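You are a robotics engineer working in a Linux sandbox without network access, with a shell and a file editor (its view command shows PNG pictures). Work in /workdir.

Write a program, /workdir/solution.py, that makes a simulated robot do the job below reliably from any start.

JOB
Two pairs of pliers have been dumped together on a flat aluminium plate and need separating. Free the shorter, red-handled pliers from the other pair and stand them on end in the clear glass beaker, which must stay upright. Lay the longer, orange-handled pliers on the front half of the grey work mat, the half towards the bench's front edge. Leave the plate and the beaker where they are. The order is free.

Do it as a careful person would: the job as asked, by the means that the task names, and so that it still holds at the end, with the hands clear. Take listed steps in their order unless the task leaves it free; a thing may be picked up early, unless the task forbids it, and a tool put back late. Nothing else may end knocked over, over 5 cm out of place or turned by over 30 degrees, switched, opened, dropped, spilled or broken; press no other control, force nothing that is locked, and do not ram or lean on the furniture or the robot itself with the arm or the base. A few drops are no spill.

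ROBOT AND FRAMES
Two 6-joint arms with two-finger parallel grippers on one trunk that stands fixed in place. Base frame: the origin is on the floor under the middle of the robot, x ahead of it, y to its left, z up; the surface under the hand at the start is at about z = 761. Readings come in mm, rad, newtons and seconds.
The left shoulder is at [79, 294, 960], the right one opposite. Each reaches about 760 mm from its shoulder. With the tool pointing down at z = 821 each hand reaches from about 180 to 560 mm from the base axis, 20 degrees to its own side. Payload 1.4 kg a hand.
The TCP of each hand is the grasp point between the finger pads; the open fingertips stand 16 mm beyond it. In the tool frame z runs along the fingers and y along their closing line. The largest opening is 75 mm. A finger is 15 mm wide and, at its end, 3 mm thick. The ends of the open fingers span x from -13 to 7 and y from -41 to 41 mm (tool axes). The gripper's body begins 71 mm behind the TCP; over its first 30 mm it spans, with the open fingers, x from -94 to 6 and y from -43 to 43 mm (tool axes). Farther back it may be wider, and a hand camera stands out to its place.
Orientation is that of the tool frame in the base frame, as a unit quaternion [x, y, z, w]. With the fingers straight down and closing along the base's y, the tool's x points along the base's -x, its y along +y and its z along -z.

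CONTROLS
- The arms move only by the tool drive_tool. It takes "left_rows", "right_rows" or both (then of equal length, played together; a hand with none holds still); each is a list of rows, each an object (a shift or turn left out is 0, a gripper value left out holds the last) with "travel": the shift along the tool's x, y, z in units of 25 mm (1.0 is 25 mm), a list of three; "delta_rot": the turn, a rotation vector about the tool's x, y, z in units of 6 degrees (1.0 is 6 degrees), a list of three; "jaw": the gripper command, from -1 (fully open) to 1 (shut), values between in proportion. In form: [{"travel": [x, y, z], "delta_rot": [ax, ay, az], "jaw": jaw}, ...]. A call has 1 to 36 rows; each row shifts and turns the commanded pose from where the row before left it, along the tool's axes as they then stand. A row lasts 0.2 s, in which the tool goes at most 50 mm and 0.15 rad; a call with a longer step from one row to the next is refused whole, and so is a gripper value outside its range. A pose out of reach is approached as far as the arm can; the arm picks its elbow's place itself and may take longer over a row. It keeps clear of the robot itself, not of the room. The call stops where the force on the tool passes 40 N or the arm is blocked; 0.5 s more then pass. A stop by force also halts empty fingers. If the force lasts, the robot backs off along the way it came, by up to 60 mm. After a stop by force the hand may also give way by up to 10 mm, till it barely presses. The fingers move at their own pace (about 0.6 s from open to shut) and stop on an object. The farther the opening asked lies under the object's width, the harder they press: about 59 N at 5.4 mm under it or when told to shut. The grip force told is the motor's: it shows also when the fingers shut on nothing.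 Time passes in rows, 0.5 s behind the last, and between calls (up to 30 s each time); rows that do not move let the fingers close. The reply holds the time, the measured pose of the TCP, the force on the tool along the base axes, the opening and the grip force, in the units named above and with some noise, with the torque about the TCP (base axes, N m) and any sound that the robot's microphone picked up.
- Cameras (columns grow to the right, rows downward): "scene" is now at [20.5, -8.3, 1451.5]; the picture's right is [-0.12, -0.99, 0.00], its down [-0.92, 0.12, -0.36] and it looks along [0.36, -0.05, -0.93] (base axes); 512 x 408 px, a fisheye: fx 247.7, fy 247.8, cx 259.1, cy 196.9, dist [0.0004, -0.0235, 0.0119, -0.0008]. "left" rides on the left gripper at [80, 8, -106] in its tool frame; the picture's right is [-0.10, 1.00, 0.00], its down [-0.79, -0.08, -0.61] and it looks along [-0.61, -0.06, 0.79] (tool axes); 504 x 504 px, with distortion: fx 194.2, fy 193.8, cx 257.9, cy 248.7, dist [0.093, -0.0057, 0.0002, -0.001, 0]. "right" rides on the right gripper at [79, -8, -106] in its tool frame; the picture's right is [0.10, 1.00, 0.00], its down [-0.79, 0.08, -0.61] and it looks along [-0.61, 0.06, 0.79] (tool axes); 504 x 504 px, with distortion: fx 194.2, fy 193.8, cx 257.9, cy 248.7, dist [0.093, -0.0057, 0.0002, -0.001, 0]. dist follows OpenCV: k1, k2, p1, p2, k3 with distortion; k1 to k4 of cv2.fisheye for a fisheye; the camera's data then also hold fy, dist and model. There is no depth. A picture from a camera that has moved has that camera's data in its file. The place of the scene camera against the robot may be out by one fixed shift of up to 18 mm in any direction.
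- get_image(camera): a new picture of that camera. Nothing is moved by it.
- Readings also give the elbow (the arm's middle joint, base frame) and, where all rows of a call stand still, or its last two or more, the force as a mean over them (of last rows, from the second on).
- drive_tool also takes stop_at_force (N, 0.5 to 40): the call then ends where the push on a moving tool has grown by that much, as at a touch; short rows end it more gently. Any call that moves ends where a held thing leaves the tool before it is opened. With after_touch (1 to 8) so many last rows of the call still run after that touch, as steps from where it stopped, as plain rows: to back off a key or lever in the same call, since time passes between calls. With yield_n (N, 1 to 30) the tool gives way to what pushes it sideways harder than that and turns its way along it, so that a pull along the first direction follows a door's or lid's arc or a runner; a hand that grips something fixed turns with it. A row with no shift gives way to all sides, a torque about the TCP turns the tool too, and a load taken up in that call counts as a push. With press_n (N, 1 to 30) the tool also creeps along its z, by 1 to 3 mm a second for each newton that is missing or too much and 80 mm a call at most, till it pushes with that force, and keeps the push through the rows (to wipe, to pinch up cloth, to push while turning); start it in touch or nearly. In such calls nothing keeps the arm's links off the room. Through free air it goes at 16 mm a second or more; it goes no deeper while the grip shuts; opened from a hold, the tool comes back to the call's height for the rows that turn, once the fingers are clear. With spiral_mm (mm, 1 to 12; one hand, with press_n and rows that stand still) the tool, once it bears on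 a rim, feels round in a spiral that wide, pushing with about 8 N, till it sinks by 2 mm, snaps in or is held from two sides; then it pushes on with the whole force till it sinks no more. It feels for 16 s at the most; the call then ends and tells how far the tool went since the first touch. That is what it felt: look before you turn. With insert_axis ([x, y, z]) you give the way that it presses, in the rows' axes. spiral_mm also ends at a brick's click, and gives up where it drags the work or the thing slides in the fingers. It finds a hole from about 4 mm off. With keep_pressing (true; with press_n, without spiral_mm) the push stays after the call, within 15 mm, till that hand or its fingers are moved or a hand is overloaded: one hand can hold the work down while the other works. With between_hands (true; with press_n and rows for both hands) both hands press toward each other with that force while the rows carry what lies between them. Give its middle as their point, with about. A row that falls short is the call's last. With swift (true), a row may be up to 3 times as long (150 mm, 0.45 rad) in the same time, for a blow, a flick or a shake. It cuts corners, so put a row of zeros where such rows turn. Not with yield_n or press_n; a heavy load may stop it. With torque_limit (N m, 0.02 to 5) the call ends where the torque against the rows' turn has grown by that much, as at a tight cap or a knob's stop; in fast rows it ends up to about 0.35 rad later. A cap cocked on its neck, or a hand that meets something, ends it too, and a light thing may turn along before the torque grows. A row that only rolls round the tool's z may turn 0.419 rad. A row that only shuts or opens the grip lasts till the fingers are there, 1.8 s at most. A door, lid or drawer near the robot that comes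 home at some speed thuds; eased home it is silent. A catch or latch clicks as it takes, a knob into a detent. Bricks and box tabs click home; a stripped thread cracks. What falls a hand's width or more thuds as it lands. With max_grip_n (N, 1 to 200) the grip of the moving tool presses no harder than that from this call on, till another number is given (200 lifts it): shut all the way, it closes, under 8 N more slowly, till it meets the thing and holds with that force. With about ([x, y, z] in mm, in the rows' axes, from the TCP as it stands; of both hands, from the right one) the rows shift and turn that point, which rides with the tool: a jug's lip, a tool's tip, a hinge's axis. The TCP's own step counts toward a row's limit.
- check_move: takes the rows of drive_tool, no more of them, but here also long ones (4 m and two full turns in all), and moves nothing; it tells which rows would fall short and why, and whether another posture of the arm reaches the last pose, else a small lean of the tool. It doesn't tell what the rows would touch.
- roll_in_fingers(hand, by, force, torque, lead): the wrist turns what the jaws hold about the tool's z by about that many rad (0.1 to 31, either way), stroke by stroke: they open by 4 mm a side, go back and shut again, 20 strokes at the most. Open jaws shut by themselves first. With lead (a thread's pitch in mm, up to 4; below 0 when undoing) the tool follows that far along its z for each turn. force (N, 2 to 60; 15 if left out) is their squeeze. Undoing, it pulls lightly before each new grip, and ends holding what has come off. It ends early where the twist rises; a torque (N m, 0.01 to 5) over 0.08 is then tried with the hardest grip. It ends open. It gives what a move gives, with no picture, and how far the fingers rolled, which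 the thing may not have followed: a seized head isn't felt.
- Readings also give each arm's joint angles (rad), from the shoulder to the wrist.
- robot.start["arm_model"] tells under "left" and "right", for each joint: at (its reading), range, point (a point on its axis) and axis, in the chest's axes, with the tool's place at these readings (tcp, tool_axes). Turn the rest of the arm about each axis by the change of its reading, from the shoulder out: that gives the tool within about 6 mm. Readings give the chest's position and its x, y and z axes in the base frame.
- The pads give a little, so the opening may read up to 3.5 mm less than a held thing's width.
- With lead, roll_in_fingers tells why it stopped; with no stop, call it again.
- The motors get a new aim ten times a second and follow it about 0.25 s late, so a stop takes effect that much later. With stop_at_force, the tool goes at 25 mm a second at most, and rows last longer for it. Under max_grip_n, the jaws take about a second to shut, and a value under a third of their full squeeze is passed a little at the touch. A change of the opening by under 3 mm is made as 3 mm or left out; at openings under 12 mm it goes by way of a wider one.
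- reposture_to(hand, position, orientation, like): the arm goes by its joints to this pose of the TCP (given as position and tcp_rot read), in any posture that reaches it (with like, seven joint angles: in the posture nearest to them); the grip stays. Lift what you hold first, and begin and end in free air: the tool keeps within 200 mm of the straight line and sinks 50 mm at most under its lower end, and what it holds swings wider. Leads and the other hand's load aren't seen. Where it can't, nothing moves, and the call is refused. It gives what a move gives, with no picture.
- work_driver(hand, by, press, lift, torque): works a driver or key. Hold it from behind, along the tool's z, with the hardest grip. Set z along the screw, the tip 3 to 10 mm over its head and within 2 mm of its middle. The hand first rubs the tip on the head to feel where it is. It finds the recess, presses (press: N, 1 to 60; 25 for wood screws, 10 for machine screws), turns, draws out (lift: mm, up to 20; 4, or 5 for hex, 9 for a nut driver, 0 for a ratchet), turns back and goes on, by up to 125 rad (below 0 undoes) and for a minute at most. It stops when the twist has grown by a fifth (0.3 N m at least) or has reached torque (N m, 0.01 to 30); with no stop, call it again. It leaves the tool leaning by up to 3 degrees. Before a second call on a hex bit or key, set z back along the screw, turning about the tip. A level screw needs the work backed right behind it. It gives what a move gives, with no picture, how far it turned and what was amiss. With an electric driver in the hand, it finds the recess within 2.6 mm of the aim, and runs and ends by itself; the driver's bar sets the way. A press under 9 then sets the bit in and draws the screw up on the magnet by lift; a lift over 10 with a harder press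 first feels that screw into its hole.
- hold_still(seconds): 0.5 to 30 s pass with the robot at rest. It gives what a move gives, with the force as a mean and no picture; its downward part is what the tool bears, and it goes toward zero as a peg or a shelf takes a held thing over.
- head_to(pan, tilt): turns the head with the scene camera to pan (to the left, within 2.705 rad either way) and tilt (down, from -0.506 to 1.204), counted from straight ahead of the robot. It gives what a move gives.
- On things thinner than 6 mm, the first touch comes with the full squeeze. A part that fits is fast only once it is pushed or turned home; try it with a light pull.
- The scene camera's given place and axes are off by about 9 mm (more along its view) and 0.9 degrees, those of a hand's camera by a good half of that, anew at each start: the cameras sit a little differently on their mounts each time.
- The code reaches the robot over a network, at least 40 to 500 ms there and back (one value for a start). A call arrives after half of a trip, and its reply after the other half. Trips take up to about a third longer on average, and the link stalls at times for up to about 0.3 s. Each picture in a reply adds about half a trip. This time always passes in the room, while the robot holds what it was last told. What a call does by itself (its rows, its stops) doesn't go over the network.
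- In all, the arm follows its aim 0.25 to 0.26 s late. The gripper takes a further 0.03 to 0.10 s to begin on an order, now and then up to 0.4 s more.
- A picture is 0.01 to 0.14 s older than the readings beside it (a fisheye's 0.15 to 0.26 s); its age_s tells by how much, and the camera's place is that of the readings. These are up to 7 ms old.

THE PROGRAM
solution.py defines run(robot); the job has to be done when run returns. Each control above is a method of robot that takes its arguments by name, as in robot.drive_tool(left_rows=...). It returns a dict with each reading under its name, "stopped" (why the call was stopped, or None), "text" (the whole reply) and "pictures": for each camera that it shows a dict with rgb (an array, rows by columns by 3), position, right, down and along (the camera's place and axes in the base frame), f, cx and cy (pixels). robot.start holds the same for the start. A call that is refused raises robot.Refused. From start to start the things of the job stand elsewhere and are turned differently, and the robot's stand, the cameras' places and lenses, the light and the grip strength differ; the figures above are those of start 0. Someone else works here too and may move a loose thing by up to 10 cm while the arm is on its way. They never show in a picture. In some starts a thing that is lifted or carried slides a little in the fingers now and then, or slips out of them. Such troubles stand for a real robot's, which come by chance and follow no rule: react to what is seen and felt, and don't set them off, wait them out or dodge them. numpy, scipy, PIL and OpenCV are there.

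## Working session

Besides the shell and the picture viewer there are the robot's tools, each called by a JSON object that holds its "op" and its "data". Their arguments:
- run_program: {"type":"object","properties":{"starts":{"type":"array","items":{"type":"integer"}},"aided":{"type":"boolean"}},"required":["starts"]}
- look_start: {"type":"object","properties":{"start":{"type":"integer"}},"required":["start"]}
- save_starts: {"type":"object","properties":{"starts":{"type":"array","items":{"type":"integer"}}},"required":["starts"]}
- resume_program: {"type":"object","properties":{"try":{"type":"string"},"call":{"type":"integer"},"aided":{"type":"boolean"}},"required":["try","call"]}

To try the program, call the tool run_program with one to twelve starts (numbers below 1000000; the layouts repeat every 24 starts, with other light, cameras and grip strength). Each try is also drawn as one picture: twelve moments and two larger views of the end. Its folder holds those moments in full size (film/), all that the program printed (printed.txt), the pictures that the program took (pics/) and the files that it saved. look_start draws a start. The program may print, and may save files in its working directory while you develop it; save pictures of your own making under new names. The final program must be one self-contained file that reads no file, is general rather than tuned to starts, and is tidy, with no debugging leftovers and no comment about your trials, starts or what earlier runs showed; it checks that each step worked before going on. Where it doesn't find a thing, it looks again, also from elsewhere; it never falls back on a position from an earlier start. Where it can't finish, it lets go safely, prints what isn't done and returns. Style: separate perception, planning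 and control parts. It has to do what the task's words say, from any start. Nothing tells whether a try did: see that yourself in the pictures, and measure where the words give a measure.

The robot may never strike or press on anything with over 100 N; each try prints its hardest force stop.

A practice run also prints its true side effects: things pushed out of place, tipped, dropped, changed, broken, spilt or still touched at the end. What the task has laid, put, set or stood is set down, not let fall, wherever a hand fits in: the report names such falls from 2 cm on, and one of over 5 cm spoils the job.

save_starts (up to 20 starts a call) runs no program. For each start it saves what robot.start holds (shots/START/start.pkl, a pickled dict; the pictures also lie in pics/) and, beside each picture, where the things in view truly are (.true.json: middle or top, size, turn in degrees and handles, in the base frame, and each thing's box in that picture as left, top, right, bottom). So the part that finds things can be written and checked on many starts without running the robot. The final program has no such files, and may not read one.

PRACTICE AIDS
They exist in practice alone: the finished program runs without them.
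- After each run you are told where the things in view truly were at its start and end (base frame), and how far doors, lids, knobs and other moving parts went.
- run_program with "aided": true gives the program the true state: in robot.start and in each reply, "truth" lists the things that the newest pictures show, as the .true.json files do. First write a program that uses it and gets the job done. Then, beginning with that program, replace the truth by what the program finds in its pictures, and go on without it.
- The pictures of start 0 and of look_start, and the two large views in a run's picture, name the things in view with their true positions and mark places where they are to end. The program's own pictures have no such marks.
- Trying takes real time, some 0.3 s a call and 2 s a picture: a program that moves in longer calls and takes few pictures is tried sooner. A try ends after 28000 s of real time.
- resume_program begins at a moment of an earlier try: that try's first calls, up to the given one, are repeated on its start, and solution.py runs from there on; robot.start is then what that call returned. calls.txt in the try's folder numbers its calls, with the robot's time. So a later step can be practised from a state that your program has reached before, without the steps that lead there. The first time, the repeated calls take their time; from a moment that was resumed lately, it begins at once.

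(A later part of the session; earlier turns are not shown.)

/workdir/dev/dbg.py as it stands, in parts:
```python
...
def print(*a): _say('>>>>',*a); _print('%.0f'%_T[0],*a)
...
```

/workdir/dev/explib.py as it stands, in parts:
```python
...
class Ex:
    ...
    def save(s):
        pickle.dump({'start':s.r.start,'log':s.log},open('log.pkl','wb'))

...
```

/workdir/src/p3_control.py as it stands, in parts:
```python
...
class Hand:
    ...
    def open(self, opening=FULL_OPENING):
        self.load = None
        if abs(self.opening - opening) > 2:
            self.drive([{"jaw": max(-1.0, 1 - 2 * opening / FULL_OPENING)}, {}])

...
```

{"op": "run_program", "data": {"starts": [94,95,96,97,98,99,100,101,102,103,104,105]}}

```text
start 94: the program ran to its end; ended at 149 s after 115 calls; force stops 0; side effects: none; picture: runs/045_start94/film.png
truly, at the start (base frame, mm): pliers middle [420.0, 35.0, 789.0], turned -91.0 degrees; beaker top [333.0, -209.0, 765.0], turned 9.0 degrees; water pump pliers middle [420.0, 29.0, 777.0], turned -90.0 degrees; grey work mat top [630.0, 165.0, 762.0], turned -90.0 degrees; lab beaker middle [331.0, -209.0, 808.0], turned 9.0 degrees; aluminium cooling plate middle [420.0, 30.0, 765.0], turned -90.0 degrees; big fan flashlight middle [623.0, 178.0, 882.0], turned 73.0 degrees; nail brush middle [560.0, -185.0, 778.0], turned -85.0 degrees; cotton swab middle [595.0, -95.0, 764.0], turned -10.0 degrees; solder spool middle [591.0, -296.0, 782.0], turned -60.0 degrees; big fan flashlight tail cap middle [624.0, 178.0, 772.0], turned 73.0 degrees; cotton swab middle [642.0, -194.0, 763.0], turned 4.0 degrees; cotton swab middle [646.0, -172.0, 763.0], turned -3.0 degrees; led board middle [650.0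, -85.0, 764.0], turned -90.0 degrees; fine tweezers arm middle [684.0, -104.0, 765.0], turned to -0.0 degrees (shut 0.0, open 2.0)
truly, at the end (base frame, mm): pliers middle [342.0, -194.0, 850.0], turned -94.0 degrees; beaker top [333.0, -209.0, 765.0], turned 9.0 degrees; water pump pliers middle [574.0, 231.0, 770.0], turned -92.0 degrees; grey work mat top [630.0, 165.0, 762.0], turned -90.0 degrees; lab beaker middle [331.0, -210.0, 808.0], turned 9.0 degrees; battery cell middle [582.0, 506.0, 799.0], turned -90.0 degrees; cell rack middle [565.0, 540.0, 776.0], turned -90.0 degrees; battery pack middle [620.0, 425.0, 816.0], turned 60.0 degrees; battery cell middle [582.0, 574.0, 799.0], turned -20.0 degrees; solder spool middle [591.0, -296.0, 782.0], turned -60.0 degrees; soldering iron cord middle [593.0, -500.0, 767.0]; big fan flashlight middle [623.0, 178.0, 882.0], turned 73.0 degrees
truly, parts that move: fine tweezers arm turns from 0 (shut) to 2 (open) degrees: -0 at the start, -0 to -0 on the way, -0 at the end; big fan flashlight button slides from 0 (shut) to 1 (open) mm: -0 at the start, -0 to -0 on the way, -0 at the end; big fan flashlight cooling fan turns from 0 (shut) to 360 (open) degrees: -0 at the start, -0 to -0 on the way, -0 at the end; black tweezers arm turns from 0 (shut) to 4 (open) degrees: -0 at the start, -0 to -0 on the way, -0 at the end

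start 95: the program ran to its end; ended at 247 s after 161 calls; force stops 0; side effects: none; picture: runs/045_start95/film.png
truly, at the start (base frame, mm): pliers middle [420.0, 35.0, 789.0], turned -91.0 degrees; water pump pliers middle [420.0, 29.0, 777.0], turned -90.0 degrees; grey work mat top [630.0, 165.0, 762.0], turned -90.0 degrees; lab beaker middle [396.0, -164.0, 808.0], turned -118.0 degrees; aluminium cooling plate middle [420.0, 30.0, 765.0], turned -90.0 degrees; nail brush middle [560.0, -185.0, 778.0], turned -85.0 degrees; cotton swab middle [595.0, -95.0, 764.0], turned -10.0 degrees; battery cell middle [582.0, 506.0, 799.0], turned -90.0 degrees; solder spool middle [591.0, -296.0, 782.0], turned -60.0 degrees; cell rack middle [565.0, 540.0, 776.0], turned -90.0 degrees; battery cell middle [582.0, 574.0, 799.0], turned -20.0 degrees; cotton swab middle [646.0, -172.0, 763.0], turned -3.0 degrees; led board middle [650.0, -85.0, 764.0], turned -90.0 degrees; cotton swab middle [642.0, -194.0, 763.0], turned 4.0 degrees; battery pack middle [620.0, 425.0, 816.0], turned 60.0 degrees; big fan flashlight cooling fan middle [587.0, 189.0, 940.0], turned to -0.0 degrees (shut 0.0, open 360.0)
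truly, at the end (base frame, mm): pliers middle [405.0, -156.0, 849.0], turned -123.0 degrees; beaker top [395.0, -165.0, 765.0], turned -118.0 degrees; water pump pliers middle [566.0, 229.0, 770.0], turned -92.0 degrees; grey work mat top [630.0, 165.0, 762.0], turned -90.0 degrees; lab beaker middle [396.0, -164.0, 808.0], turned -118.0 degrees; battery cell middle [582.0, 506.0, 799.0], turned -90.0 degrees; cell rack middle [565.0, 540.0, 776.0], turned -90.0 degrees; battery pack middle [620.0, 425.0, 816.0], turned 60.0 degrees; battery cell middle [582.0, 574.0, 799.0], turned -20.0 degrees; solder spool middle [591.0, -296.0, 782.0], turned -60.0 degrees; soldering iron cord middle [593.0, -500.0, 767.0]; big fan flashlight middle [623.0, 178.0, 882.0], turned 73.0 degrees
truly, parts that move: big fan flashlight cooling fan turns from 0 (shut) to 360 (open) degrees: -0 at the start, -0 to -0 on the way, -0 at the end; big fan flashlight button slides from 0 (shut) to 1 (open) mm: -0 at the start, -0 to -0 on the way, -0 at the end; fine tweezers arm turns from 0 (shut) to 2 (open) degrees: -0 at the start, -0 to -0 on the way, -0 at the end; black tweezers arm turns from 0 (shut) to 4 (open) degrees: -0 at the start, -0 to -0 on the way, -0 at the end
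Setback: the orange pliers are not where they were.

start 96: the program ran to its end; ended at 167 s after 116 calls; force stops 0; side effects: none; picture: runs/045_start96/film.png
truly, at the start (base frame, mm): pliers middle [320.0, 85.0, 789.0], turned -91.0 degrees; beaker top [352.0, -191.0, 765.0], turned -6.0 degrees; water pump pliers middle [320.0, 79.0, 777.0], turned -90.0 degrees; grey work mat top [530.0, 215.0, 762.0], turned -90.0 degrees; lab beaker middle [350.0, -191.0, 808.0], turned -6.0 degrees; big fan flashlight button middle [490.0, 238.0, 910.0], slid to -0.0 (shut 0.0, open 1.0); nail brush middle [460.0, -135.0, 778.0], turned -85.0 degrees; aluminium cooling plate middle [320.0, 80.0, 765.0], turned -90.0 degrees; big fan flashlight middle [523.0, 228.0, 882.0], turned 73.0 degrees; cotton swab middle [495.0, -45.0, 764.0], turned -10.0 degrees; solder spool middle [491.0, -246.0, 782.0], turned -60.0 degrees; cotton swab middle [542.0, -144.0, 763.0], turned 4.0 degrees; cotton swab middle [546.0, -122.0, 763.0], turned -3.0 degrees; led board middle [550.0, -35.0, 764.0], turned -90.0 degrees; big fan flashlight tail cap middle [524.0, 228.0, 772.0], turned 73.0 degrees; fine tweezers arm middle [584.0, -54.0, 765.0], turned to -0.0 degrees (shut 0.0, open 2.0)
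truly, at the end (base frame, mm): pliers middle [362.0, -180.0, 851.0], turned -145.0 degrees; beaker top [352.0, -191.0, 765.0], turned -6.0 degrees; water pump pliers middle [461.0, 185.0, 770.0], turned 94.0 degrees; grey work mat top [530.0, 215.0, 762.0], turned -90.0 degrees; big fan flashlight middle [523.0, 228.0, 882.0], turned 73.0 degrees; lab beaker middle [350.0, -191.0, 808.0], turned -6.0 degrees; battery pack middle [520.0, 475.0, 816.0], turned 60.0 degrees; battery cell middle [482.0, 556.0, 799.0], turned -90.0 degrees; soldering iron cord middle [493.0, -450.0, 767.0]; alcohol bottle cap middle [475.0, -685.0, 894.0], turned -80.0 degrees; cell rack middle [465.0, 590.0, 776.0], turned -90.0 degrees; solder spool middle [491.0, -246.0, 782.0], turned -60.0 degrees; soldering iron middle [594.0, -330.0, 807.0], turned 0.0 degrees; alcohol bottle middle [475.0, -685.0, 830.0], turned -80.0 degrees; big fan flashlight tail cap middle [524.0, 228.0, 772.0], turned 73.0 degrees; solder station heat dial middle [579.0, -511.0, 795.0], turned to -120.0 degrees (shut -120.0, open 120.0)
truly, parts that move: big fan flashlight button slides from 0 (shut) to 1 (open) mm: -0 at the start, -0 to -0 on the way, -0 at the end; fine tweezers arm turns from 0 (shut) to 2 (open) degrees: -0 at the start, -0 to -0 on the way, -0 at the end; solder station heat dial turns from -120 (shut) to 120 (open) degrees: -120 at the start, -120 to -120 on the way, -120 at the end; big fan flashlight cooling fan turns from 0 (shut) to 360 (open) degrees: -0 at the start, -0 to -0 on the way, -0 at the end

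start 97: the program ran to its end; ended at 283 s after 191 calls; force stops 0; side effects: none; picture: runs/045_start97/film.png
truly, at the start (base frame, mm): pliers middle [420.0, 35.0, 789.0], turned -91.0 degrees; beaker top [321.0, -173.0, 765.0], turned 106.0 degrees; water pump pliers middle [420.0, 29.0, 777.0], turned -90.0 degrees; grey work mat top [630.0, 165.0, 762.0], turned -90.0 degrees; lab beaker middle [321.0, -175.0, 808.0], turned 106.0 degrees; aluminium cooling plate middle [420.0, 30.0, 765.0], turned -90.0 degrees; big fan flashlight button middle [590.0, 188.0, 910.0], slid to -0.0 (shut 0.0, open 1.0); nail brush middle [560.0, -185.0, 778.0], turned -85.0 degrees; big fan flashlight middle [623.0, 178.0, 882.0], turned 73.0 degrees; cotton swab middle [595.0, -95.0, 764.0], turned -10.0 degrees; solder spool middle [591.0, -296.0, 782.0], turned -60.0 degrees; big fan flashlight tail cap middle [624.0, 178.0, 772.0], turned 73.0 degrees; cotton swab middle [642.0, -194.0, 763.0], turned 4.0 degrees; cotton swab middle [646.0, -172.0, 763.0], turned -3.0 degrees; led board middle [650.0, -85.0, 764.0], turned -90.0 degrees; fine tweezers arm middle [684.0, -104.0, 765.0], turned to -0.0 degrees (shut 0.0, open 2.0)
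truly, at the end (base frame, mm): pliers middle [333.0, -165.0, 849.0], turned -127.0 degrees; beaker top [321.0, -173.0, 765.0], turned 106.0 degrees; water pump pliers middle [561.0, 317.0, 770.0], turned -92.0 degrees; grey work mat top [630.0, 165.0, 762.0], turned -90.0 degrees; lab beaker middle [321.0, -175.0, 808.0], turned 106.0 degrees; battery cell middle [582.0, 506.0, 799.0], turned -90.0 degrees; cell rack middle [565.0, 540.0, 776.0], turned -90.0 degrees; big fan flashlight button middle [590.0, 188.0, 910.0], slid to -0.0 (shut 0.0, open 1.0); battery pack middle [620.0, 425.0, 816.0], turned 60.0 degrees; battery cell middle [582.0, 574.0, 799.0], turned -20.0 degrees; solder spool middle [591.0, -296.0, 782.0], turned -60.0 degrees; soldering iron cord middle [593.0, -500.0, 767.0]; big fan flashlight middle [623.0, 178.0, 882.0], turned 73.0 degrees
truly, parts that move: big fan flashlight button slides from 0 (shut) to 1 (open) mm: -0 at the start, -0 to -0 on the way, -0 at the end; fine tweezers arm turns from 0 (shut) to 2 (open) degrees: -0 at the start, -0 to -0 on the way, -0 at the end; big fan flashlight cooling fan turns from 0 (shut) to 360 (open) degrees: -0 at the start, -0 to -0 on the way, -0 at the end; charger lid turns from 0 (shut) to 105 (open) degrees: -0 at the start, -0 to -0 on the way, -0 at the end
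Setback: the red pliers have slipped out of the fingers.
Setback: the orange pliers are not where they were.

start 98: the program ran to its end; ended at 190 s after 119 calls; force stops 0; side effects: none; picture: runs/045_start98/film.png
truly, at the start (base frame, mm): pliers middle [320.0, 135.0, 789.0], turned -91.0 degrees; beaker top [383.0, -226.0, 765.0], turned 64.0 degrees; water pump pliers middle [320.0, 129.0, 777.0], turned -90.0 degrees; grey work mat top [530.0, 265.0, 762.0], turned -90.0 degrees; big fan flashlight button middle [490.0, 288.0, 910.0], slid to -0.0 (shut 0.0, open 1.0); big fan flashlight middle [523.0, 278.0, 882.0], turned 73.0 degrees; aluminium cooling plate middle [320.0, 130.0, 765.0], turned -90.0 degrees; lab beaker middle [382.0, -228.0, 808.0], turned 64.0 degrees; big fan flashlight tail cap middle [524.0, 278.0, 772.0], turned 73.0 degrees; nail brush middle [460.0, -85.0, 778.0], turned -85.0 degrees; solder spool middle [491.0, -196.0, 782.0], turned -60.0 degrees; cotton swab middle [495.0, 5.0, 764.0], turned -10.0 degrees; led board middle [550.0, 15.0, 764.0], turned -90.0 degrees; cotton swab middle [542.0, -94.0, 763.0], turned 4.0 degrees; cotton swab middle [546.0, -72.0, 763.0], turned -3.0 degrees; fine tweezers arm middle [584.0, -4.0, 765.0], turned to -0.0 degrees (shut 0.0, open 2.0)
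truly, at the end (base frame, mm): pliers middle [397.0, -229.0, 851.0], turned -135.0 degrees; beaker top [383.0, -226.0, 765.0], turned 64.0 degrees; water pump pliers middle [475.0, 205.0, 770.0], turned 93.0 degrees; grey work mat top [530.0, 265.0, 762.0], turned -90.0 degrees; big fan flashlight middle [523.0, 278.0, 882.0], turned 73.0 degrees; lab beaker middle [382.0, -228.0, 808.0], turned 64.0 degrees; alcohol bottle cap middle [475.0, -635.0, 894.0], turned -80.0 degrees; soldering iron cord middle [493.0, -400.0, 767.0]; battery pack middle [520.0, 525.0, 816.0], turned 60.0 degrees; alcohol bottle middle [475.0, -635.0, 830.0], turned -80.0 degrees; battery cell middle [482.0, 606.0, 799.0], turned -90.0 degrees; aluminium cooling plate middle [321.0, 129.0, 765.0], turned -90.0 degrees; big fan flashlight tail cap middle [524.0, 278.0, 772.0], turned 73.0 degrees; cell rack middle [465.0, 640.0, 776.0], turned -90.0 degrees; solder spool middle [491.0, -196.0, 782.0], turned -60.0 degrees; soldering iron middle [594.0, -280.0, 807.0], turned 0.0 degrees
truly, parts that move: big fan flashlight button slides from 0 (shut) to 1 (open) mm: -0 at the start, -0 to -0 on the way, -0 at the end; fine tweezers arm turns from 0 (shut) to 2 (open) degrees: -0 at the start, -0 to -0 on the way, -0 at the end; solder station heat dial turns from -120 (shut) to 120 (open) degrees: -120 at the start, -120 to -120 on the way, -120 at the end; big fan flashlight cooling fan turns from 0 (shut) to 360 (open) degrees: -0 at the start, -0 to -0 on the way, -0 at the end

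start 99: the program ran to its end; ended at 212 s after 137 calls; force stops 0; side effects: none; picture: runs/045_start99/film.png
truly, at the start (base frame, mm): pliers middle [320.0, 135.0, 789.0], turned -91.0 degrees; beaker top [315.0, -146.0, 765.0], turned 155.0 degrees; water pump pliers middle [320.0, 129.0, 777.0], turned -90.0 degrees; grey work mat top [530.0, 265.0, 762.0], turned -90.0 degrees; big fan flashlight button middle [490.0, 288.0, 910.0], slid to -0.0 (shut 0.0, open 1.0); lab beaker middle [317.0, -147.0, 808.0], turned 155.0 degrees; big fan flashlight middle [523.0, 278.0, 882.0], turned 73.0 degrees; aluminium cooling plate middle [320.0, 130.0, 765.0], turned -90.0 degrees; nail brush middle [460.0, -85.0, 778.0], turned -85.0 degrees; big fan flashlight tail cap middle [524.0, 278.0, 772.0], turned 73.0 degrees; cotton swab middle [495.0, 5.0, 764.0], turned -10.0 degrees; solder spool middle [491.0, -196.0, 782.0], turned -60.0 degrees; cotton swab middle [542.0, -94.0, 763.0], turned 4.0 degrees; cotton swab middle [546.0, -72.0, 763.0], turned -3.0 degrees; led board middle [550.0, 15.0, 764.0], turned -90.0 degrees; fine tweezers arm middle [584.0, -4.0, 765.0], turned to -0.0 degrees (shut 0.0, open 2.0)
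truly, at the end (base frame, mm): pliers middle [327.0, -142.0, 849.0], turned -143.0 degrees; beaker top [315.0, -146.0, 765.0], turned 155.0 degrees; water pump pliers middle [468.0, 214.0, 770.0], turned 92.0 degrees; grey work mat top [530.0, 265.0, 762.0], turned -90.0 degrees; big fan flashlight middle [523.0, 278.0, 882.0], turned 73.0 degrees; alcohol bottle cap middle [475.0, -635.0, 894.0], turned -80.0 degrees; soldering iron cord middle [493.0, -400.0, 767.0]; lab beaker middle [317.0, -147.0, 808.0], turned 155.0 degrees; battery pack middle [520.0, 525.0, 816.0], turned 60.0 degrees; battery cell middle [482.0, 606.0, 799.0], turned -90.0 degrees; alcohol bottle middle [475.0, -635.0, 830.0], turned -80.0 degrees; aluminium cooling plate middle [321.0, 129.0, 765.0], turned -90.0 degrees; cell rack middle [465.0, 640.0, 776.0], turned -90.0 degrees; big fan flashlight tail cap middle [524.0, 278.0, 772.0], turned 73.0 degrees; solder spool middle [491.0, -196.0, 782.0], turned -60.0 degrees; soldering iron middle [594.0, -280.0, 807.0], turned 0.0 degrees
truly, parts that move: big fan flashlight button slides from 0 (shut) to 1 (open) mm: -0 at the start, -0 to -0 on the way, -0 at the end; fine tweezers arm turns from 0 (shut) to 2 (open) degrees: -0 at the start, -0 to -0 on the way, -0 at the end; solder station heat dial turns from -120 (shut) to 120 (open) degrees: -120 at the start, -120 to -120 on the way, -120 at the end; big fan flashlight cooling fan turns from 0 (shut) to 360 (open) degrees: -0 at the start, -0 to -0 on the way, -0 at the end
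Setback: the orange pliers are not where they were.

start 100: the program ran to its end; ended at 239 s after 147 calls; force stops 0; side effects: none; picture: runs/045_start100/film.png
truly, at the start (base frame, mm): pliers middle [370.0, 35.0, 789.0], turned -91.0 degrees; beaker top [412.0, -258.0, 765.0], turned -101.0 degrees; water pump pliers middle [370.0, 29.0, 777.0], turned -90.0 degrees; grey work mat top [580.0, 165.0, 762.0], turned -90.0 degrees; aluminium cooling plate middle [370.0, 30.0, 765.0], turned -90.0 degrees; lab beaker middle [412.0, -256.0, 808.0], turned -101.0 degrees; big fan flashlight button middle [540.0, 188.0, 910.0], slid to -0.0 (shut 0.0, open 1.0); big fan flashlight middle [573.0, 178.0, 882.0], turned 73.0 degrees; nail brush middle [510.0, -185.0, 778.0], turned -85.0 degrees; big fan flashlight tail cap middle [574.0, 178.0, 772.0], turned 73.0 degrees; cotton swab middle [545.0, -95.0, 764.0], turned -10.0 degrees; solder spool middle [541.0, -296.0, 782.0], turned -60.0 degrees; cotton swab middle [592.0, -194.0, 763.0], turned 4.0 degrees; led board middle [600.0, -85.0, 764.0], turned -90.0 degrees; cotton swab middle [596.0, -172.0, 763.0], turned -3.0 degrees; fine tweezers arm middle [634.0, -104.0, 765.0], turned to -0.0 degrees (shut 0.0, open 2.0)
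truly, at the end (base frame, mm): pliers middle [416.0, -244.0, 849.0], turned -85.0 degrees; beaker top [412.0, -258.0, 765.0], turned -101.0 degrees; water pump pliers middle [516.0, 119.0, 770.0], turned 92.0 degrees; grey work mat top [580.0, 165.0, 762.0], turned -90.0 degrees; lab beaker middle [412.0, -256.0, 808.0], turned -101.0 degrees; battery cell middle [532.0, 506.0, 799.0], turned -90.0 degrees; battery pack middle [570.0, 425.0, 816.0], turned 60.0 degrees; cell rack middle [515.0, 540.0, 776.0], turned -90.0 degrees; battery cell middle [532.0, 574.0, 799.0], turned -20.0 degrees; solder spool middle [541.0, -296.0, 782.0], turned -60.0 degrees; big fan flashlight middle [573.0, 178.0, 882.0], turned 73.0 degrees; soldering iron cord middle [543.0, -500.0, 767.0]; nail brush middle [510.0, -185.0, 778.0], turned -85.0 degrees; soldering iron middle [644.0, -380.0, 807.0], turned 0.0 degrees; alcohol bottle cap middle [525.0, -735.0, 894.0], turned -80.0 degrees
truly, parts that move: big fan flashlight button slides from 0 (shut) to 1 (open) mm: -0 at the start, -0 to -0 on the way, -0 at the end; fine tweezers arm turns from 0 (shut) to 2 (open) degrees: -0 at the start, -0 to -0 on the way, -0 at the end; big fan flashlight cooling fan turns from 0 (shut) to 360 (open) degrees: -0 at the start, -0 to -0 on the way, -0 at the end; charger lid turns from 0 (shut) to 105 (open) degrees: -0 at the start, -0 to -0 on the way, -0 at the end
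Setback: the orange pliers have slipped out of the fingers.

start 101: the program ran to its end; ended at 163 s after 121 calls; force stops 0; side effects: none; picture: runs/045_start101/film.png
truly, at the start (base frame, mm): pliers middle [370.0, 85.0, 789.0], turned -91.0 degrees; beaker top [338.0, -135.0, 765.0], turned 69.0 degrees; water pump pliers middle [370.0, 79.0, 777.0], turned -90.0 degrees; grey work mat top [580.0, 215.0, 762.0], turned -90.0 degrees; lab beaker middle [337.0, -137.0, 808.0], turned 69.0 degrees; aluminium cooling plate middle [370.0, 80.0, 765.0], turned -90.0 degrees; nail brush middle [510.0, -135.0, 778.0], turned -85.0 degrees; big fan flashlight button middle [540.0, 238.0, 910.0], slid to -0.0 (shut 0.0, open 1.0); cotton swab middle [545.0, -45.0, 764.0], turned -10.0 degrees; big fan flashlight middle [573.0, 228.0, 882.0], turned 73.0 degrees; solder spool middle [541.0, -246.0, 782.0], turned -60.0 degrees; cotton swab middle [596.0, -122.0, 763.0], turned -3.0 degrees; cotton swab middle [592.0, -144.0, 763.0], turned 4.0 degrees; led board middle [600.0, -35.0, 764.0], turned -90.0 degrees; fine tweezers arm middle [634.0, -54.0, 765.0], turned to -0.0 degrees (shut 0.0, open 2.0); fine tweezers middle [643.0, -49.0, 763.0], turned 28.0 degrees
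truly, at the end (base frame, mm): pliers middle [353.0, -136.0, 851.0], turned -107.0 degrees; beaker top [338.0, -135.0, 765.0], turned 69.0 degrees; water pump pliers middle [522.0, 160.0, 770.0], turned 93.0 degrees; grey work mat top [580.0, 215.0, 762.0], turned -90.0 degrees; lab beaker middle [337.0, -137.0, 808.0], turned 69.0 degrees; big fan flashlight middle [573.0, 228.0, 882.0], turned 73.0 degrees; battery pack middle [570.0, 475.0, 816.0], turned 60.0 degrees; battery cell middle [532.0, 556.0, 799.0], turned -90.0 degrees; soldering iron cord middle [543.0, -450.0, 767.0]; cell rack middle [515.0, 590.0, 776.0], turned -90.0 degrees; alcohol bottle cap middle [525.0, -685.0, 894.0], turned -80.0 degrees; solder spool middle [541.0, -246.0, 782.0], turned -60.0 degrees; aluminium cooling plate middle [371.0, 80.0, 765.0], turned -90.0 degrees; soldering iron middle [644.0, -330.0, 807.0], turned 0.0 degrees; alcohol bottle middle [525.0, -685.0, 830.0], turned -80.0 degrees; nail brush middle [510.0, -135.0, 778.0], turned -85.0 degrees
truly, parts that move: big fan flashlight button slides from 0 (shut) to 1 (open) mm: -0 at the start, -0 to -0 on the way, -0 at the end; fine tweezers arm turns from 0 (shut) to 2 (open) degrees: -0 at the start, -0 to -0 on the way, -0 at the end; big fan flashlight cooling fan turns from 0 (shut) to 360 (open) degrees: -0 at the start, -0 to -0 on the way, -0 at the end

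start 102: the program ran to its end; ended at 205 s after 125 calls; force stops 0; side effects: none; picture: runs/045_start102/film.png
truly, at the start (base frame, mm): pliers middle [370.0, 85.0, 789.0], turned -91.0 degrees; beaker top [293.0, -127.0, 765.0], turned -137.0 degrees; water pump pliers middle [370.0, 79.0, 777.0], turned -90.0 degrees; grey work mat top [580.0, 215.0, 762.0], turned -90.0 degrees; lab beaker middle [294.0, -126.0, 808.0], turned -137.0 degrees; aluminium cooling plate middle [370.0, 80.0, 765.0], turned -90.0 degrees; big fan flashlight middle [573.0, 228.0, 882.0], turned 73.0 degrees; nail brush middle [510.0, -135.0, 778.0], turned -85.0 degrees; big fan flashlight tail cap middle [574.0, 228.0, 772.0], turned 73.0 degrees; cotton swab middle [545.0, -45.0, 764.0], turned -10.0 degrees; led board middle [600.0, -35.0, 764.0], turned -90.0 degrees; solder spool middle [541.0, -246.0, 782.0], turned -60.0 degrees; cotton swab middle [596.0, -122.0, 763.0], turned -3.0 degrees; cotton swab middle [592.0, -144.0, 763.0], turned 4.0 degrees; fine tweezers arm middle [634.0, -54.0, 765.0], turned to -0.0 degrees (shut 0.0, open 2.0); fine tweezers middle [643.0, -49.0, 763.0], turned 28.0 degrees
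truly, at the end (base frame, mm): pliers middle [308.0, -125.0, 851.0], turned -114.0 degrees; water pump pliers middle [520.0, 170.0, 770.0], turned 92.0 degrees; grey work mat top [580.0, 215.0, 762.0], turned -90.0 degrees; lab beaker middle [295.0, -126.0, 808.0], turned -138.0 degrees; big fan flashlight middle [573.0, 228.0, 882.0], turned 73.0 degrees; battery pack middle [570.0, 475.0, 816.0], turned 60.0 degrees; battery cell middle [532.0, 556.0, 799.0], turned -90.0 degrees; soldering iron cord middle [543.0, -450.0, 767.0]; alcohol bottle cap middle [525.0, -685.0, 894.0], turned -80.0 degrees; cell rack middle [515.0, 590.0, 776.0], turned -90.0 degrees; solder spool middle [541.0, -246.0, 782.0], turned -60.0 degrees; battery cell middle [532.0, 624.0, 799.0], turned -20.0 degrees; alcohol bottle middle [525.0, -685.0, 830.0], turned -80.0 degrees; aluminium cooling plate middle [370.0, 80.0, 765.0], turned -90.0 degrees; soldering iron middle [644.0, -330.0, 807.0], turned 0.0 degrees
truly, parts that move: fine tweezers arm turns from 0 (shut) to 2 (open) degrees: -0 at the start, -0 to -0 on the way, -0 at the end; big fan flashlight button slides from 0 (shut) to 1 (open) mm: -0 at the start, -0 to -0 on the way, -0 at the end; big fan flashlight cooling fan turns from 0 (shut) to 360 (open) degrees: -0 at the start, -0 to -0 on the way, -0 at the end

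start 103: the program ran to its end; ended at 177 s after 121 calls; force stops 0; side effects: none; picture: runs/045_start103/film.png
truly, at the start (base frame, mm): pliers middle [320.0, 35.0, 789.0], turned -91.0 degrees; beaker top [271.0, -194.0, 765.0], turned -42.0 degrees; water pump pliers middle [320.0, 29.0, 777.0], turned -90.0 degrees; grey work mat top [530.0, 165.0, 762.0], turned -90.0 degrees; lab beaker middle [270.0, -193.0, 808.0], turned -42.0 degrees; big fan flashlight button middle [490.0, 188.0, 910.0], slid to -0.0 (shut 0.0, open 1.0); aluminium cooling plate middle [320.0, 30.0, 765.0], turned -90.0 degrees; big fan flashlight middle [523.0, 178.0, 882.0], turned 73.0 degrees; nail brush middle [460.0, -185.0, 778.0], turned -85.0 degrees; cotton swab middle [495.0, -95.0, 764.0], turned -10.0 degrees; big fan flashlight tail cap middle [524.0, 178.0, 772.0], turned 73.0 degrees; solder spool middle [491.0, -296.0, 782.0], turned -60.0 degrees; cotton swab middle [546.0, -172.0, 763.0], turned -3.0 degrees; cotton swab middle [542.0, -194.0, 763.0], turned 4.0 degrees; led board middle [550.0, -85.0, 764.0], turned -90.0 degrees; fine tweezers arm middle [584.0, -104.0, 765.0], turned to -0.0 degrees (shut 0.0, open 2.0)
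truly, at the end (base frame, mm): pliers middle [283.0, -182.0, 851.0], turned -105.0 degrees; beaker top [271.0, -194.0, 765.0], turned -42.0 degrees; water pump pliers middle [510.0, 55.0, 770.0], turned 111.0 degrees; grey work mat top [530.0, 165.0, 762.0], turned -90.0 degrees; lab beaker middle [270.0, -193.0, 808.0], turned -42.0 degrees; battery cell middle [482.0, 506.0, 799.0], turned -90.0 degrees; battery pack middle [520.0, 425.0, 816.0], turned 60.0 degrees; cell rack middle [465.0, 540.0, 776.0], turned -90.0 degrees; solder spool middle [491.0, -296.0, 782.0], turned -60.0 degrees; battery cell middle [482.0, 574.0, 799.0], turned -20.0 degrees; big fan flashlight middle [523.0, 178.0, 882.0], turned 73.0 degrees; soldering iron cord middle [493.0, -500.0, 767.0]; soldering iron middle [594.0, -380.0, 807.0], turned 0.0 degrees; nail brush middle [460.0, -185.0, 778.0], turned -85.0 degrees; charger lid middle [588.0, 580.0, 871.0], turned to -0.0 degrees (shut 0.0, open 105.0); alcohol bottle cap middle [475.0, -735.0, 894.0], turned -80.0 degrees
truly, parts that move: big fan flashlight button slides from 0 (shut) to 1 (open) mm: -0 at the start, -0 to -0 on the way, -0 at the end; fine tweezers arm turns from 0 (shut) to 2 (open) degrees: -0 at the start, -0 to -0 on the way, -0 at the end; charger go key slides from 0 (shut) to 2 (open) mm: -0 at the start, -0 to -0 on the way, -0 at the end; charger lid turns from 0 (shut) to 105 (open) degrees: -0 at the start, -0 to -0 on the way, -0 at the end; big fan flashlight cooling fan turns from 0 (shut) to 360 (open) degrees: -0 at the start, -0 to -0 on the way, -0 at the end

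start 104: the program ran to its end; ended at 158 s after 112 calls; force stops 0; side effects: none; picture: runs/045_start104/film.png
truly, at the start (base frame, mm): pliers middle [370.0, 35.0, 789.0], turned -91.0 degrees; beaker top [381.0, -206.0, 765.0], turned 113.0 degrees; water pump pliers middle [370.0, 29.0, 777.0], turned -90.0 degrees; grey work mat top [580.0, 165.0, 762.0], turned -90.0 degrees; lab beaker middle [382.0, -208.0, 808.0], turned 113.0 degrees; nail brush middle [510.0, -185.0, 778.0], turned -85.0 degrees; aluminium cooling plate middle [370.0, 30.0, 765.0], turned -90.0 degrees; solder spool middle [541.0, -296.0, 782.0], turned -60.0 degrees; big fan flashlight middle [573.0, 178.0, 882.0], turned 73.0 degrees; cotton swab middle [545.0, -95.0, 764.0], turned -10.0 degrees; cotton swab middle [592.0, -194.0, 763.0], turned 4.0 degrees; cotton swab middle [596.0, -172.0, 763.0], turned -3.0 degrees; led board middle [600.0, -85.0, 764.0], turned -90.0 degrees; big fan flashlight tail cap middle [574.0, 178.0, 772.0], turned 73.0 degrees; fine tweezers arm middle [634.0, -104.0, 765.0], turned to -0.0 degrees (shut 0.0, open 2.0); led board middle [640.0, -270.0, 762.0], turned -10.0 degrees
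truly, at the end (base frame, mm): pliers middle [389.0, -196.0, 849.0], turned -116.0 degrees; beaker top [381.0, -206.0, 765.0], turned 113.0 degrees; water pump pliers middle [539.0, 53.0, 770.0], turned -79.0 degrees; grey work mat top [580.0, 165.0, 762.0], turned -90.0 degrees; lab beaker middle [382.0, -208.0, 808.0], turned 113.0 degrees; battery cell middle [532.0, 506.0, 799.0], turned -90.0 degrees; battery pack middle [570.0, 425.0, 816.0], turned 60.0 degrees; cell rack middle [515.0, 540.0, 776.0], turned -90.0 degrees; solder spool middle [541.0, -296.0, 782.0], turned -60.0 degrees; battery cell middle [532.0, 574.0, 799.0], turned -20.0 degrees; big fan flashlight middle [573.0, 178.0, 882.0], turned 73.0 degrees; soldering iron cord middle [543.0, -500.0, 767.0]; nail brush middle [510.0, -185.0, 778.0], turned -85.0 degrees; soldering iron middle [644.0, -380.0, 807.0], turned 0.0 degrees; charger lid middle [638.0, 580.0, 871.0], turned to -0.0 degrees (shut 0.0, open 105.0)
truly, parts that move: fine tweezers arm turns from 0 (shut) to 2 (open) degrees: -0 at the start, -0 to -0 on the way, -0 at the end; charger go key slides from 0 (shut) to 2 (open) mm: -0 at the start, -0 to -0 on the way, -0 at the end; charger lid turns from 0 (shut) to 105 (open) degrees: -0 at the start, -0 to -0 on the way, -0 at the end; big fan flashlight button slides from 0 (shut) to 1 (open) mm: -0 at the start, -0 to -0 on the way, -0 at the end; big fan flashlight cooling fan turns from 0 (shut) to 360 (open) degrees: -0 at the start, -0 to -0 on the way, -0 at the end

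start 105: the program ran to its end; ended at 181 s after 109 calls; force stops 0; side effects: none; picture: runs/045_start105/film.png
truly, at the start (base frame, mm): pliers middle [370.0, 135.0, 789.0], turned -91.0 degrees; beaker top [305.0, -120.0, 765.0], turned -64.0 degrees; water pump pliers middle [370.0, 129.0, 777.0], turned -90.0 degrees; grey work mat top [580.0, 265.0, 762.0], turned -90.0 degrees; lab beaker middle [304.0, -118.0, 808.0], turned -64.0 degrees; aluminium cooling plate middle [370.0, 130.0, 765.0], turned -90.0 degrees; big fan flashlight button middle [540.0, 288.0, 910.0], slid to -0.0 (shut 0.0, open 1.0); big fan flashlight middle [573.0, 278.0, 882.0], turned 73.0 degrees; nail brush middle [510.0, -85.0, 778.0], turned -85.0 degrees; solder spool middle [541.0, -196.0, 782.0], turned -60.0 degrees; cotton swab middle [545.0, 5.0, 764.0], turned -10.0 degrees; big fan flashlight tail cap middle [574.0, 278.0, 772.0], turned 73.0 degrees; cotton swab middle [592.0, -94.0, 763.0], turned 4.0 degrees; cotton swab middle [596.0, -72.0, 763.0], turned -3.0 degrees; led board middle [600.0, 15.0, 764.0], turned -90.0 degrees; soldering iron middle [644.0, -280.0, 807.0], turned 0.0 degrees
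truly, at the end (base frame, mm): pliers middle [319.0, -118.0, 849.0], turned -154.0 degrees; beaker top [305.0, -120.0, 765.0], turned -64.0 degrees; water pump pliers middle [533.0, 154.0, 770.0], turned 97.0 degrees; grey work mat top [580.0, 265.0, 762.0], turned -90.0 degrees; big fan flashlight middle [573.0, 278.0, 882.0], turned 73.0 degrees; lab beaker middle [304.0, -119.0, 808.0], turned -64.0 degrees; soldering iron cord middle [543.0, -400.0, 767.0]; battery pack middle [570.0, 525.0, 816.0], turned 60.0 degrees; aluminium cooling plate middle [371.0, 130.0, 765.0], turned -90.0 degrees; battery cell middle [532.0, 606.0, 799.0], turned -90.0 degrees; alcohol bottle middle [525.0, -635.0, 830.0], turned -80.0 degrees; big fan flashlight tail cap middle [574.0, 278.0, 772.0], turned 73.0 degrees; cell rack middle [515.0, 640.0, 776.0], turned -90.0 degrees; solder spool middle [541.0, -196.0, 782.0], turned -60.0 degrees; soldering iron middle [644.0, -280.0, 807.0], turned 0.0 degrees; battery cell middle [532.0, 674.0, 799.0], turned -20.0 degrees
truly, parts that move: big fan flashlight button slides from 0 (shut) to 1 (open) mm: -0 at the start, -0 to -0 on the way, -0 at the end; solder station heat dial turns from -120 (shut) to 120 (open) degrees: -120 at the start, -120 to -120 on the way, -120 at the end; fine tweezers arm turns from 0 (shut) to 2 (open) degrees: -0 at the start, -0 to -0 on the way, -0 at the end; big fan flashlight cooling fan turns from 0 (shut) to 360 (open) degrees: -0 at the start, -0 to -0 on the way, -0 at the end
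```

```bash
cd /workdir; ls runs/045_start97 runs/045_start97/film; python -c "
from PIL import Image
print(Image.open('runs/045_start97/film.png').size)
import glob
for f in sorted(glob.glob('runs/045_start97/film/*'))[-3:]: print(f, Image.open(f).size)
"
```

```text
runs/045_start97:
calls.txt
film
film.png
pics
printed.txt
solution.py

runs/045_start97/film:
00_0s.png
01_17s.png
02_40s.png
03_53s.png
04_72s.png
05_98s.png
06_116s.png
07_146s.png
08_178s.png
09_207s.png
10_258s.png
11_283s.png
(1280, 1000)
runs/045_start97/film/09_207s.png (640, 400)
runs/045_start97/film/10_258s.png (640, 400)
runs/045_start97/film/11_283s.png (640, 400)
```

View /workdir/runs/045_start97/film.png

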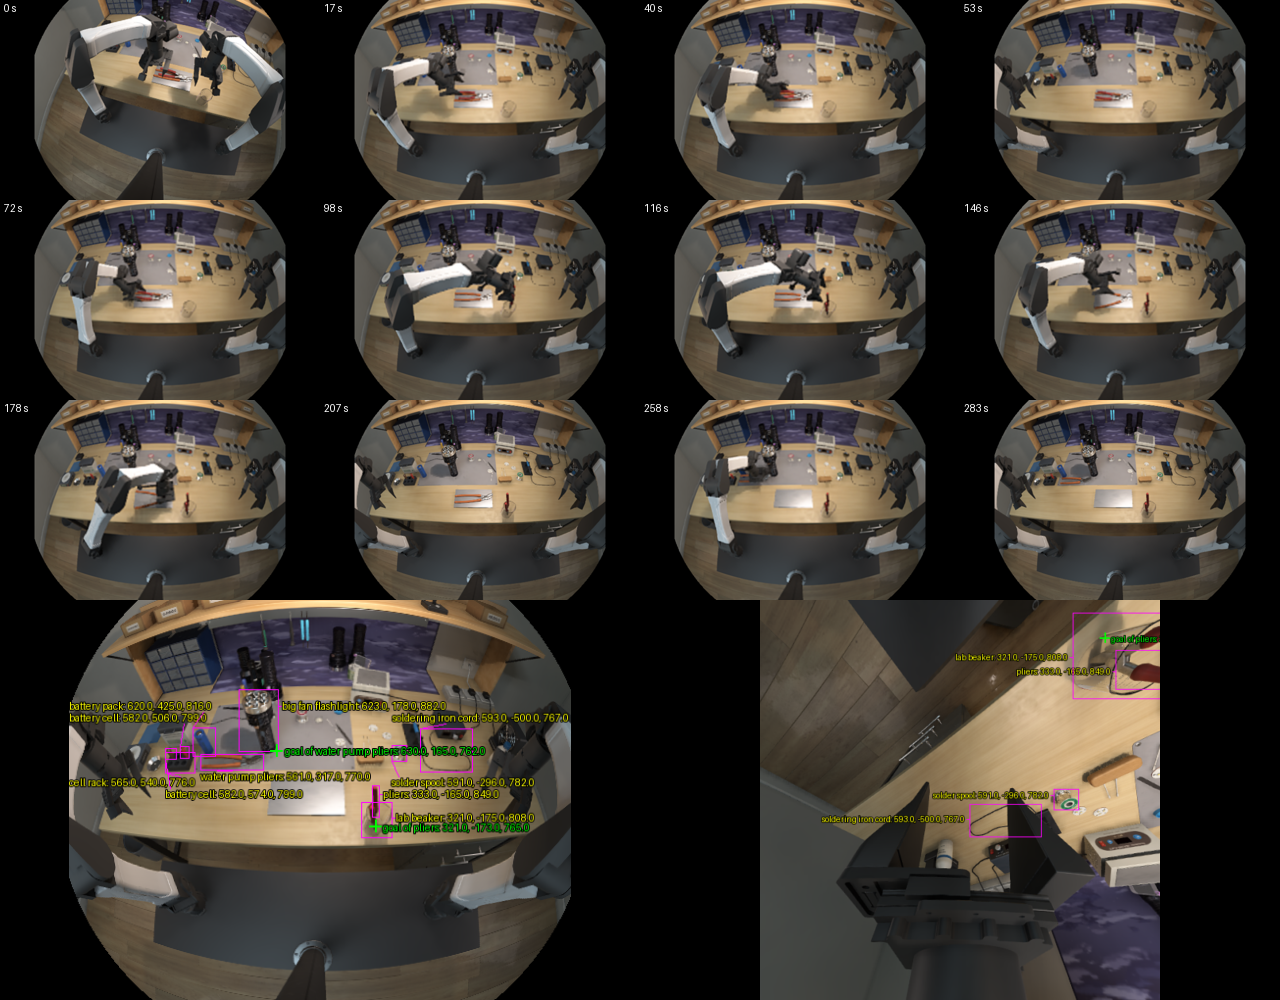

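```bash
cd /workdir && cat > dev/endfilm.py <<'EOF'
import sys,glob
from PIL import Image, ImageDraw
ds=sorted(glob.glob('/workdir/runs/%s_*'%sys.argv[1]),key=lambda d:int(d.split('start')[-1]))
W,H=480,260
M=Image.new('RGB',(W*3,H*((len(ds)+2)//3)))
for i,d in enumerate(ds):
    im=Image.open(sorted(glob.glob(d+'/film/*'))[-1]).convert('RGB').crop((190,110,470,262)).resize((W,H),Image.LANCZOS)
    ImageDraw.Draw(im).text((4,4),d.split('_')[-1],fill='yellow')
    M.paste(im,(i%3*W,i//3*H))
M.save('/workdir/dev/a.png')
EOF
python dev/endfilm.py 045; grep -n -i -E "thud|sound" runs/045_start{97,100}/calls.txt | head; sed -n 60,110p runs/045_start100/calls.txt | cut -c1-140
```

```text
60 110.2 s drive_tool
61 110.5 s get_image
62 111.9 s drive_tool
63 112.8 s drive_tool
64 113.8 s drive_tool
65 114.8 s drive_tool
66 115.8 s drive_tool
67 116.0 s get_image
68 117.3 s drive_tool
69 118.3 s drive_tool
70 119.3 s drive_tool
71 120.3 s drive_tool
72 121.3 s drive_tool
73 122.2 s drive_tool
74 123.2 s drive_tool
75 124.8 s drive_tool
76 127.0 s drive_tool
77 129.4 s drive_tool
78 136.6 s drive_tool
79 137.9 s head_to
80 138.2 s get_image
81 147.1 s drive_tool
82 152.4 s drive_tool
83 152.6 s get_image
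84 155.6 s drive_tool
85 156.6 s drive_tool
86 157.6 s drive_tool
87 158.6 s drive_tool
88 159.6 s drive_tool
89 159.9 s get_image
90 161.5 s drive_tool
91 162.5 s drive_tool
92 163.5 s drive_tool
93 164.7 s drive_tool
94 165.7 s drive_tool
95 165.9 s get_image
96 167.3 s drive_tool
97 168.3 s drive_tool
98 169.2 s drive_tool
99 170.2 s drive_tool
100 171.2 s drive_tool
101 171.5 s get_image
102 172.8 s drive_tool
103 173.8 s drive_tool
104 174.8 s drive_tool
105 175.9 s drive_tool
106 176.9 s drive_tool
107 177.8 s drive_tool
108 178.8 s drive_tool
109 179.8 s drive_tool
110 180.8 s drive_tool
```

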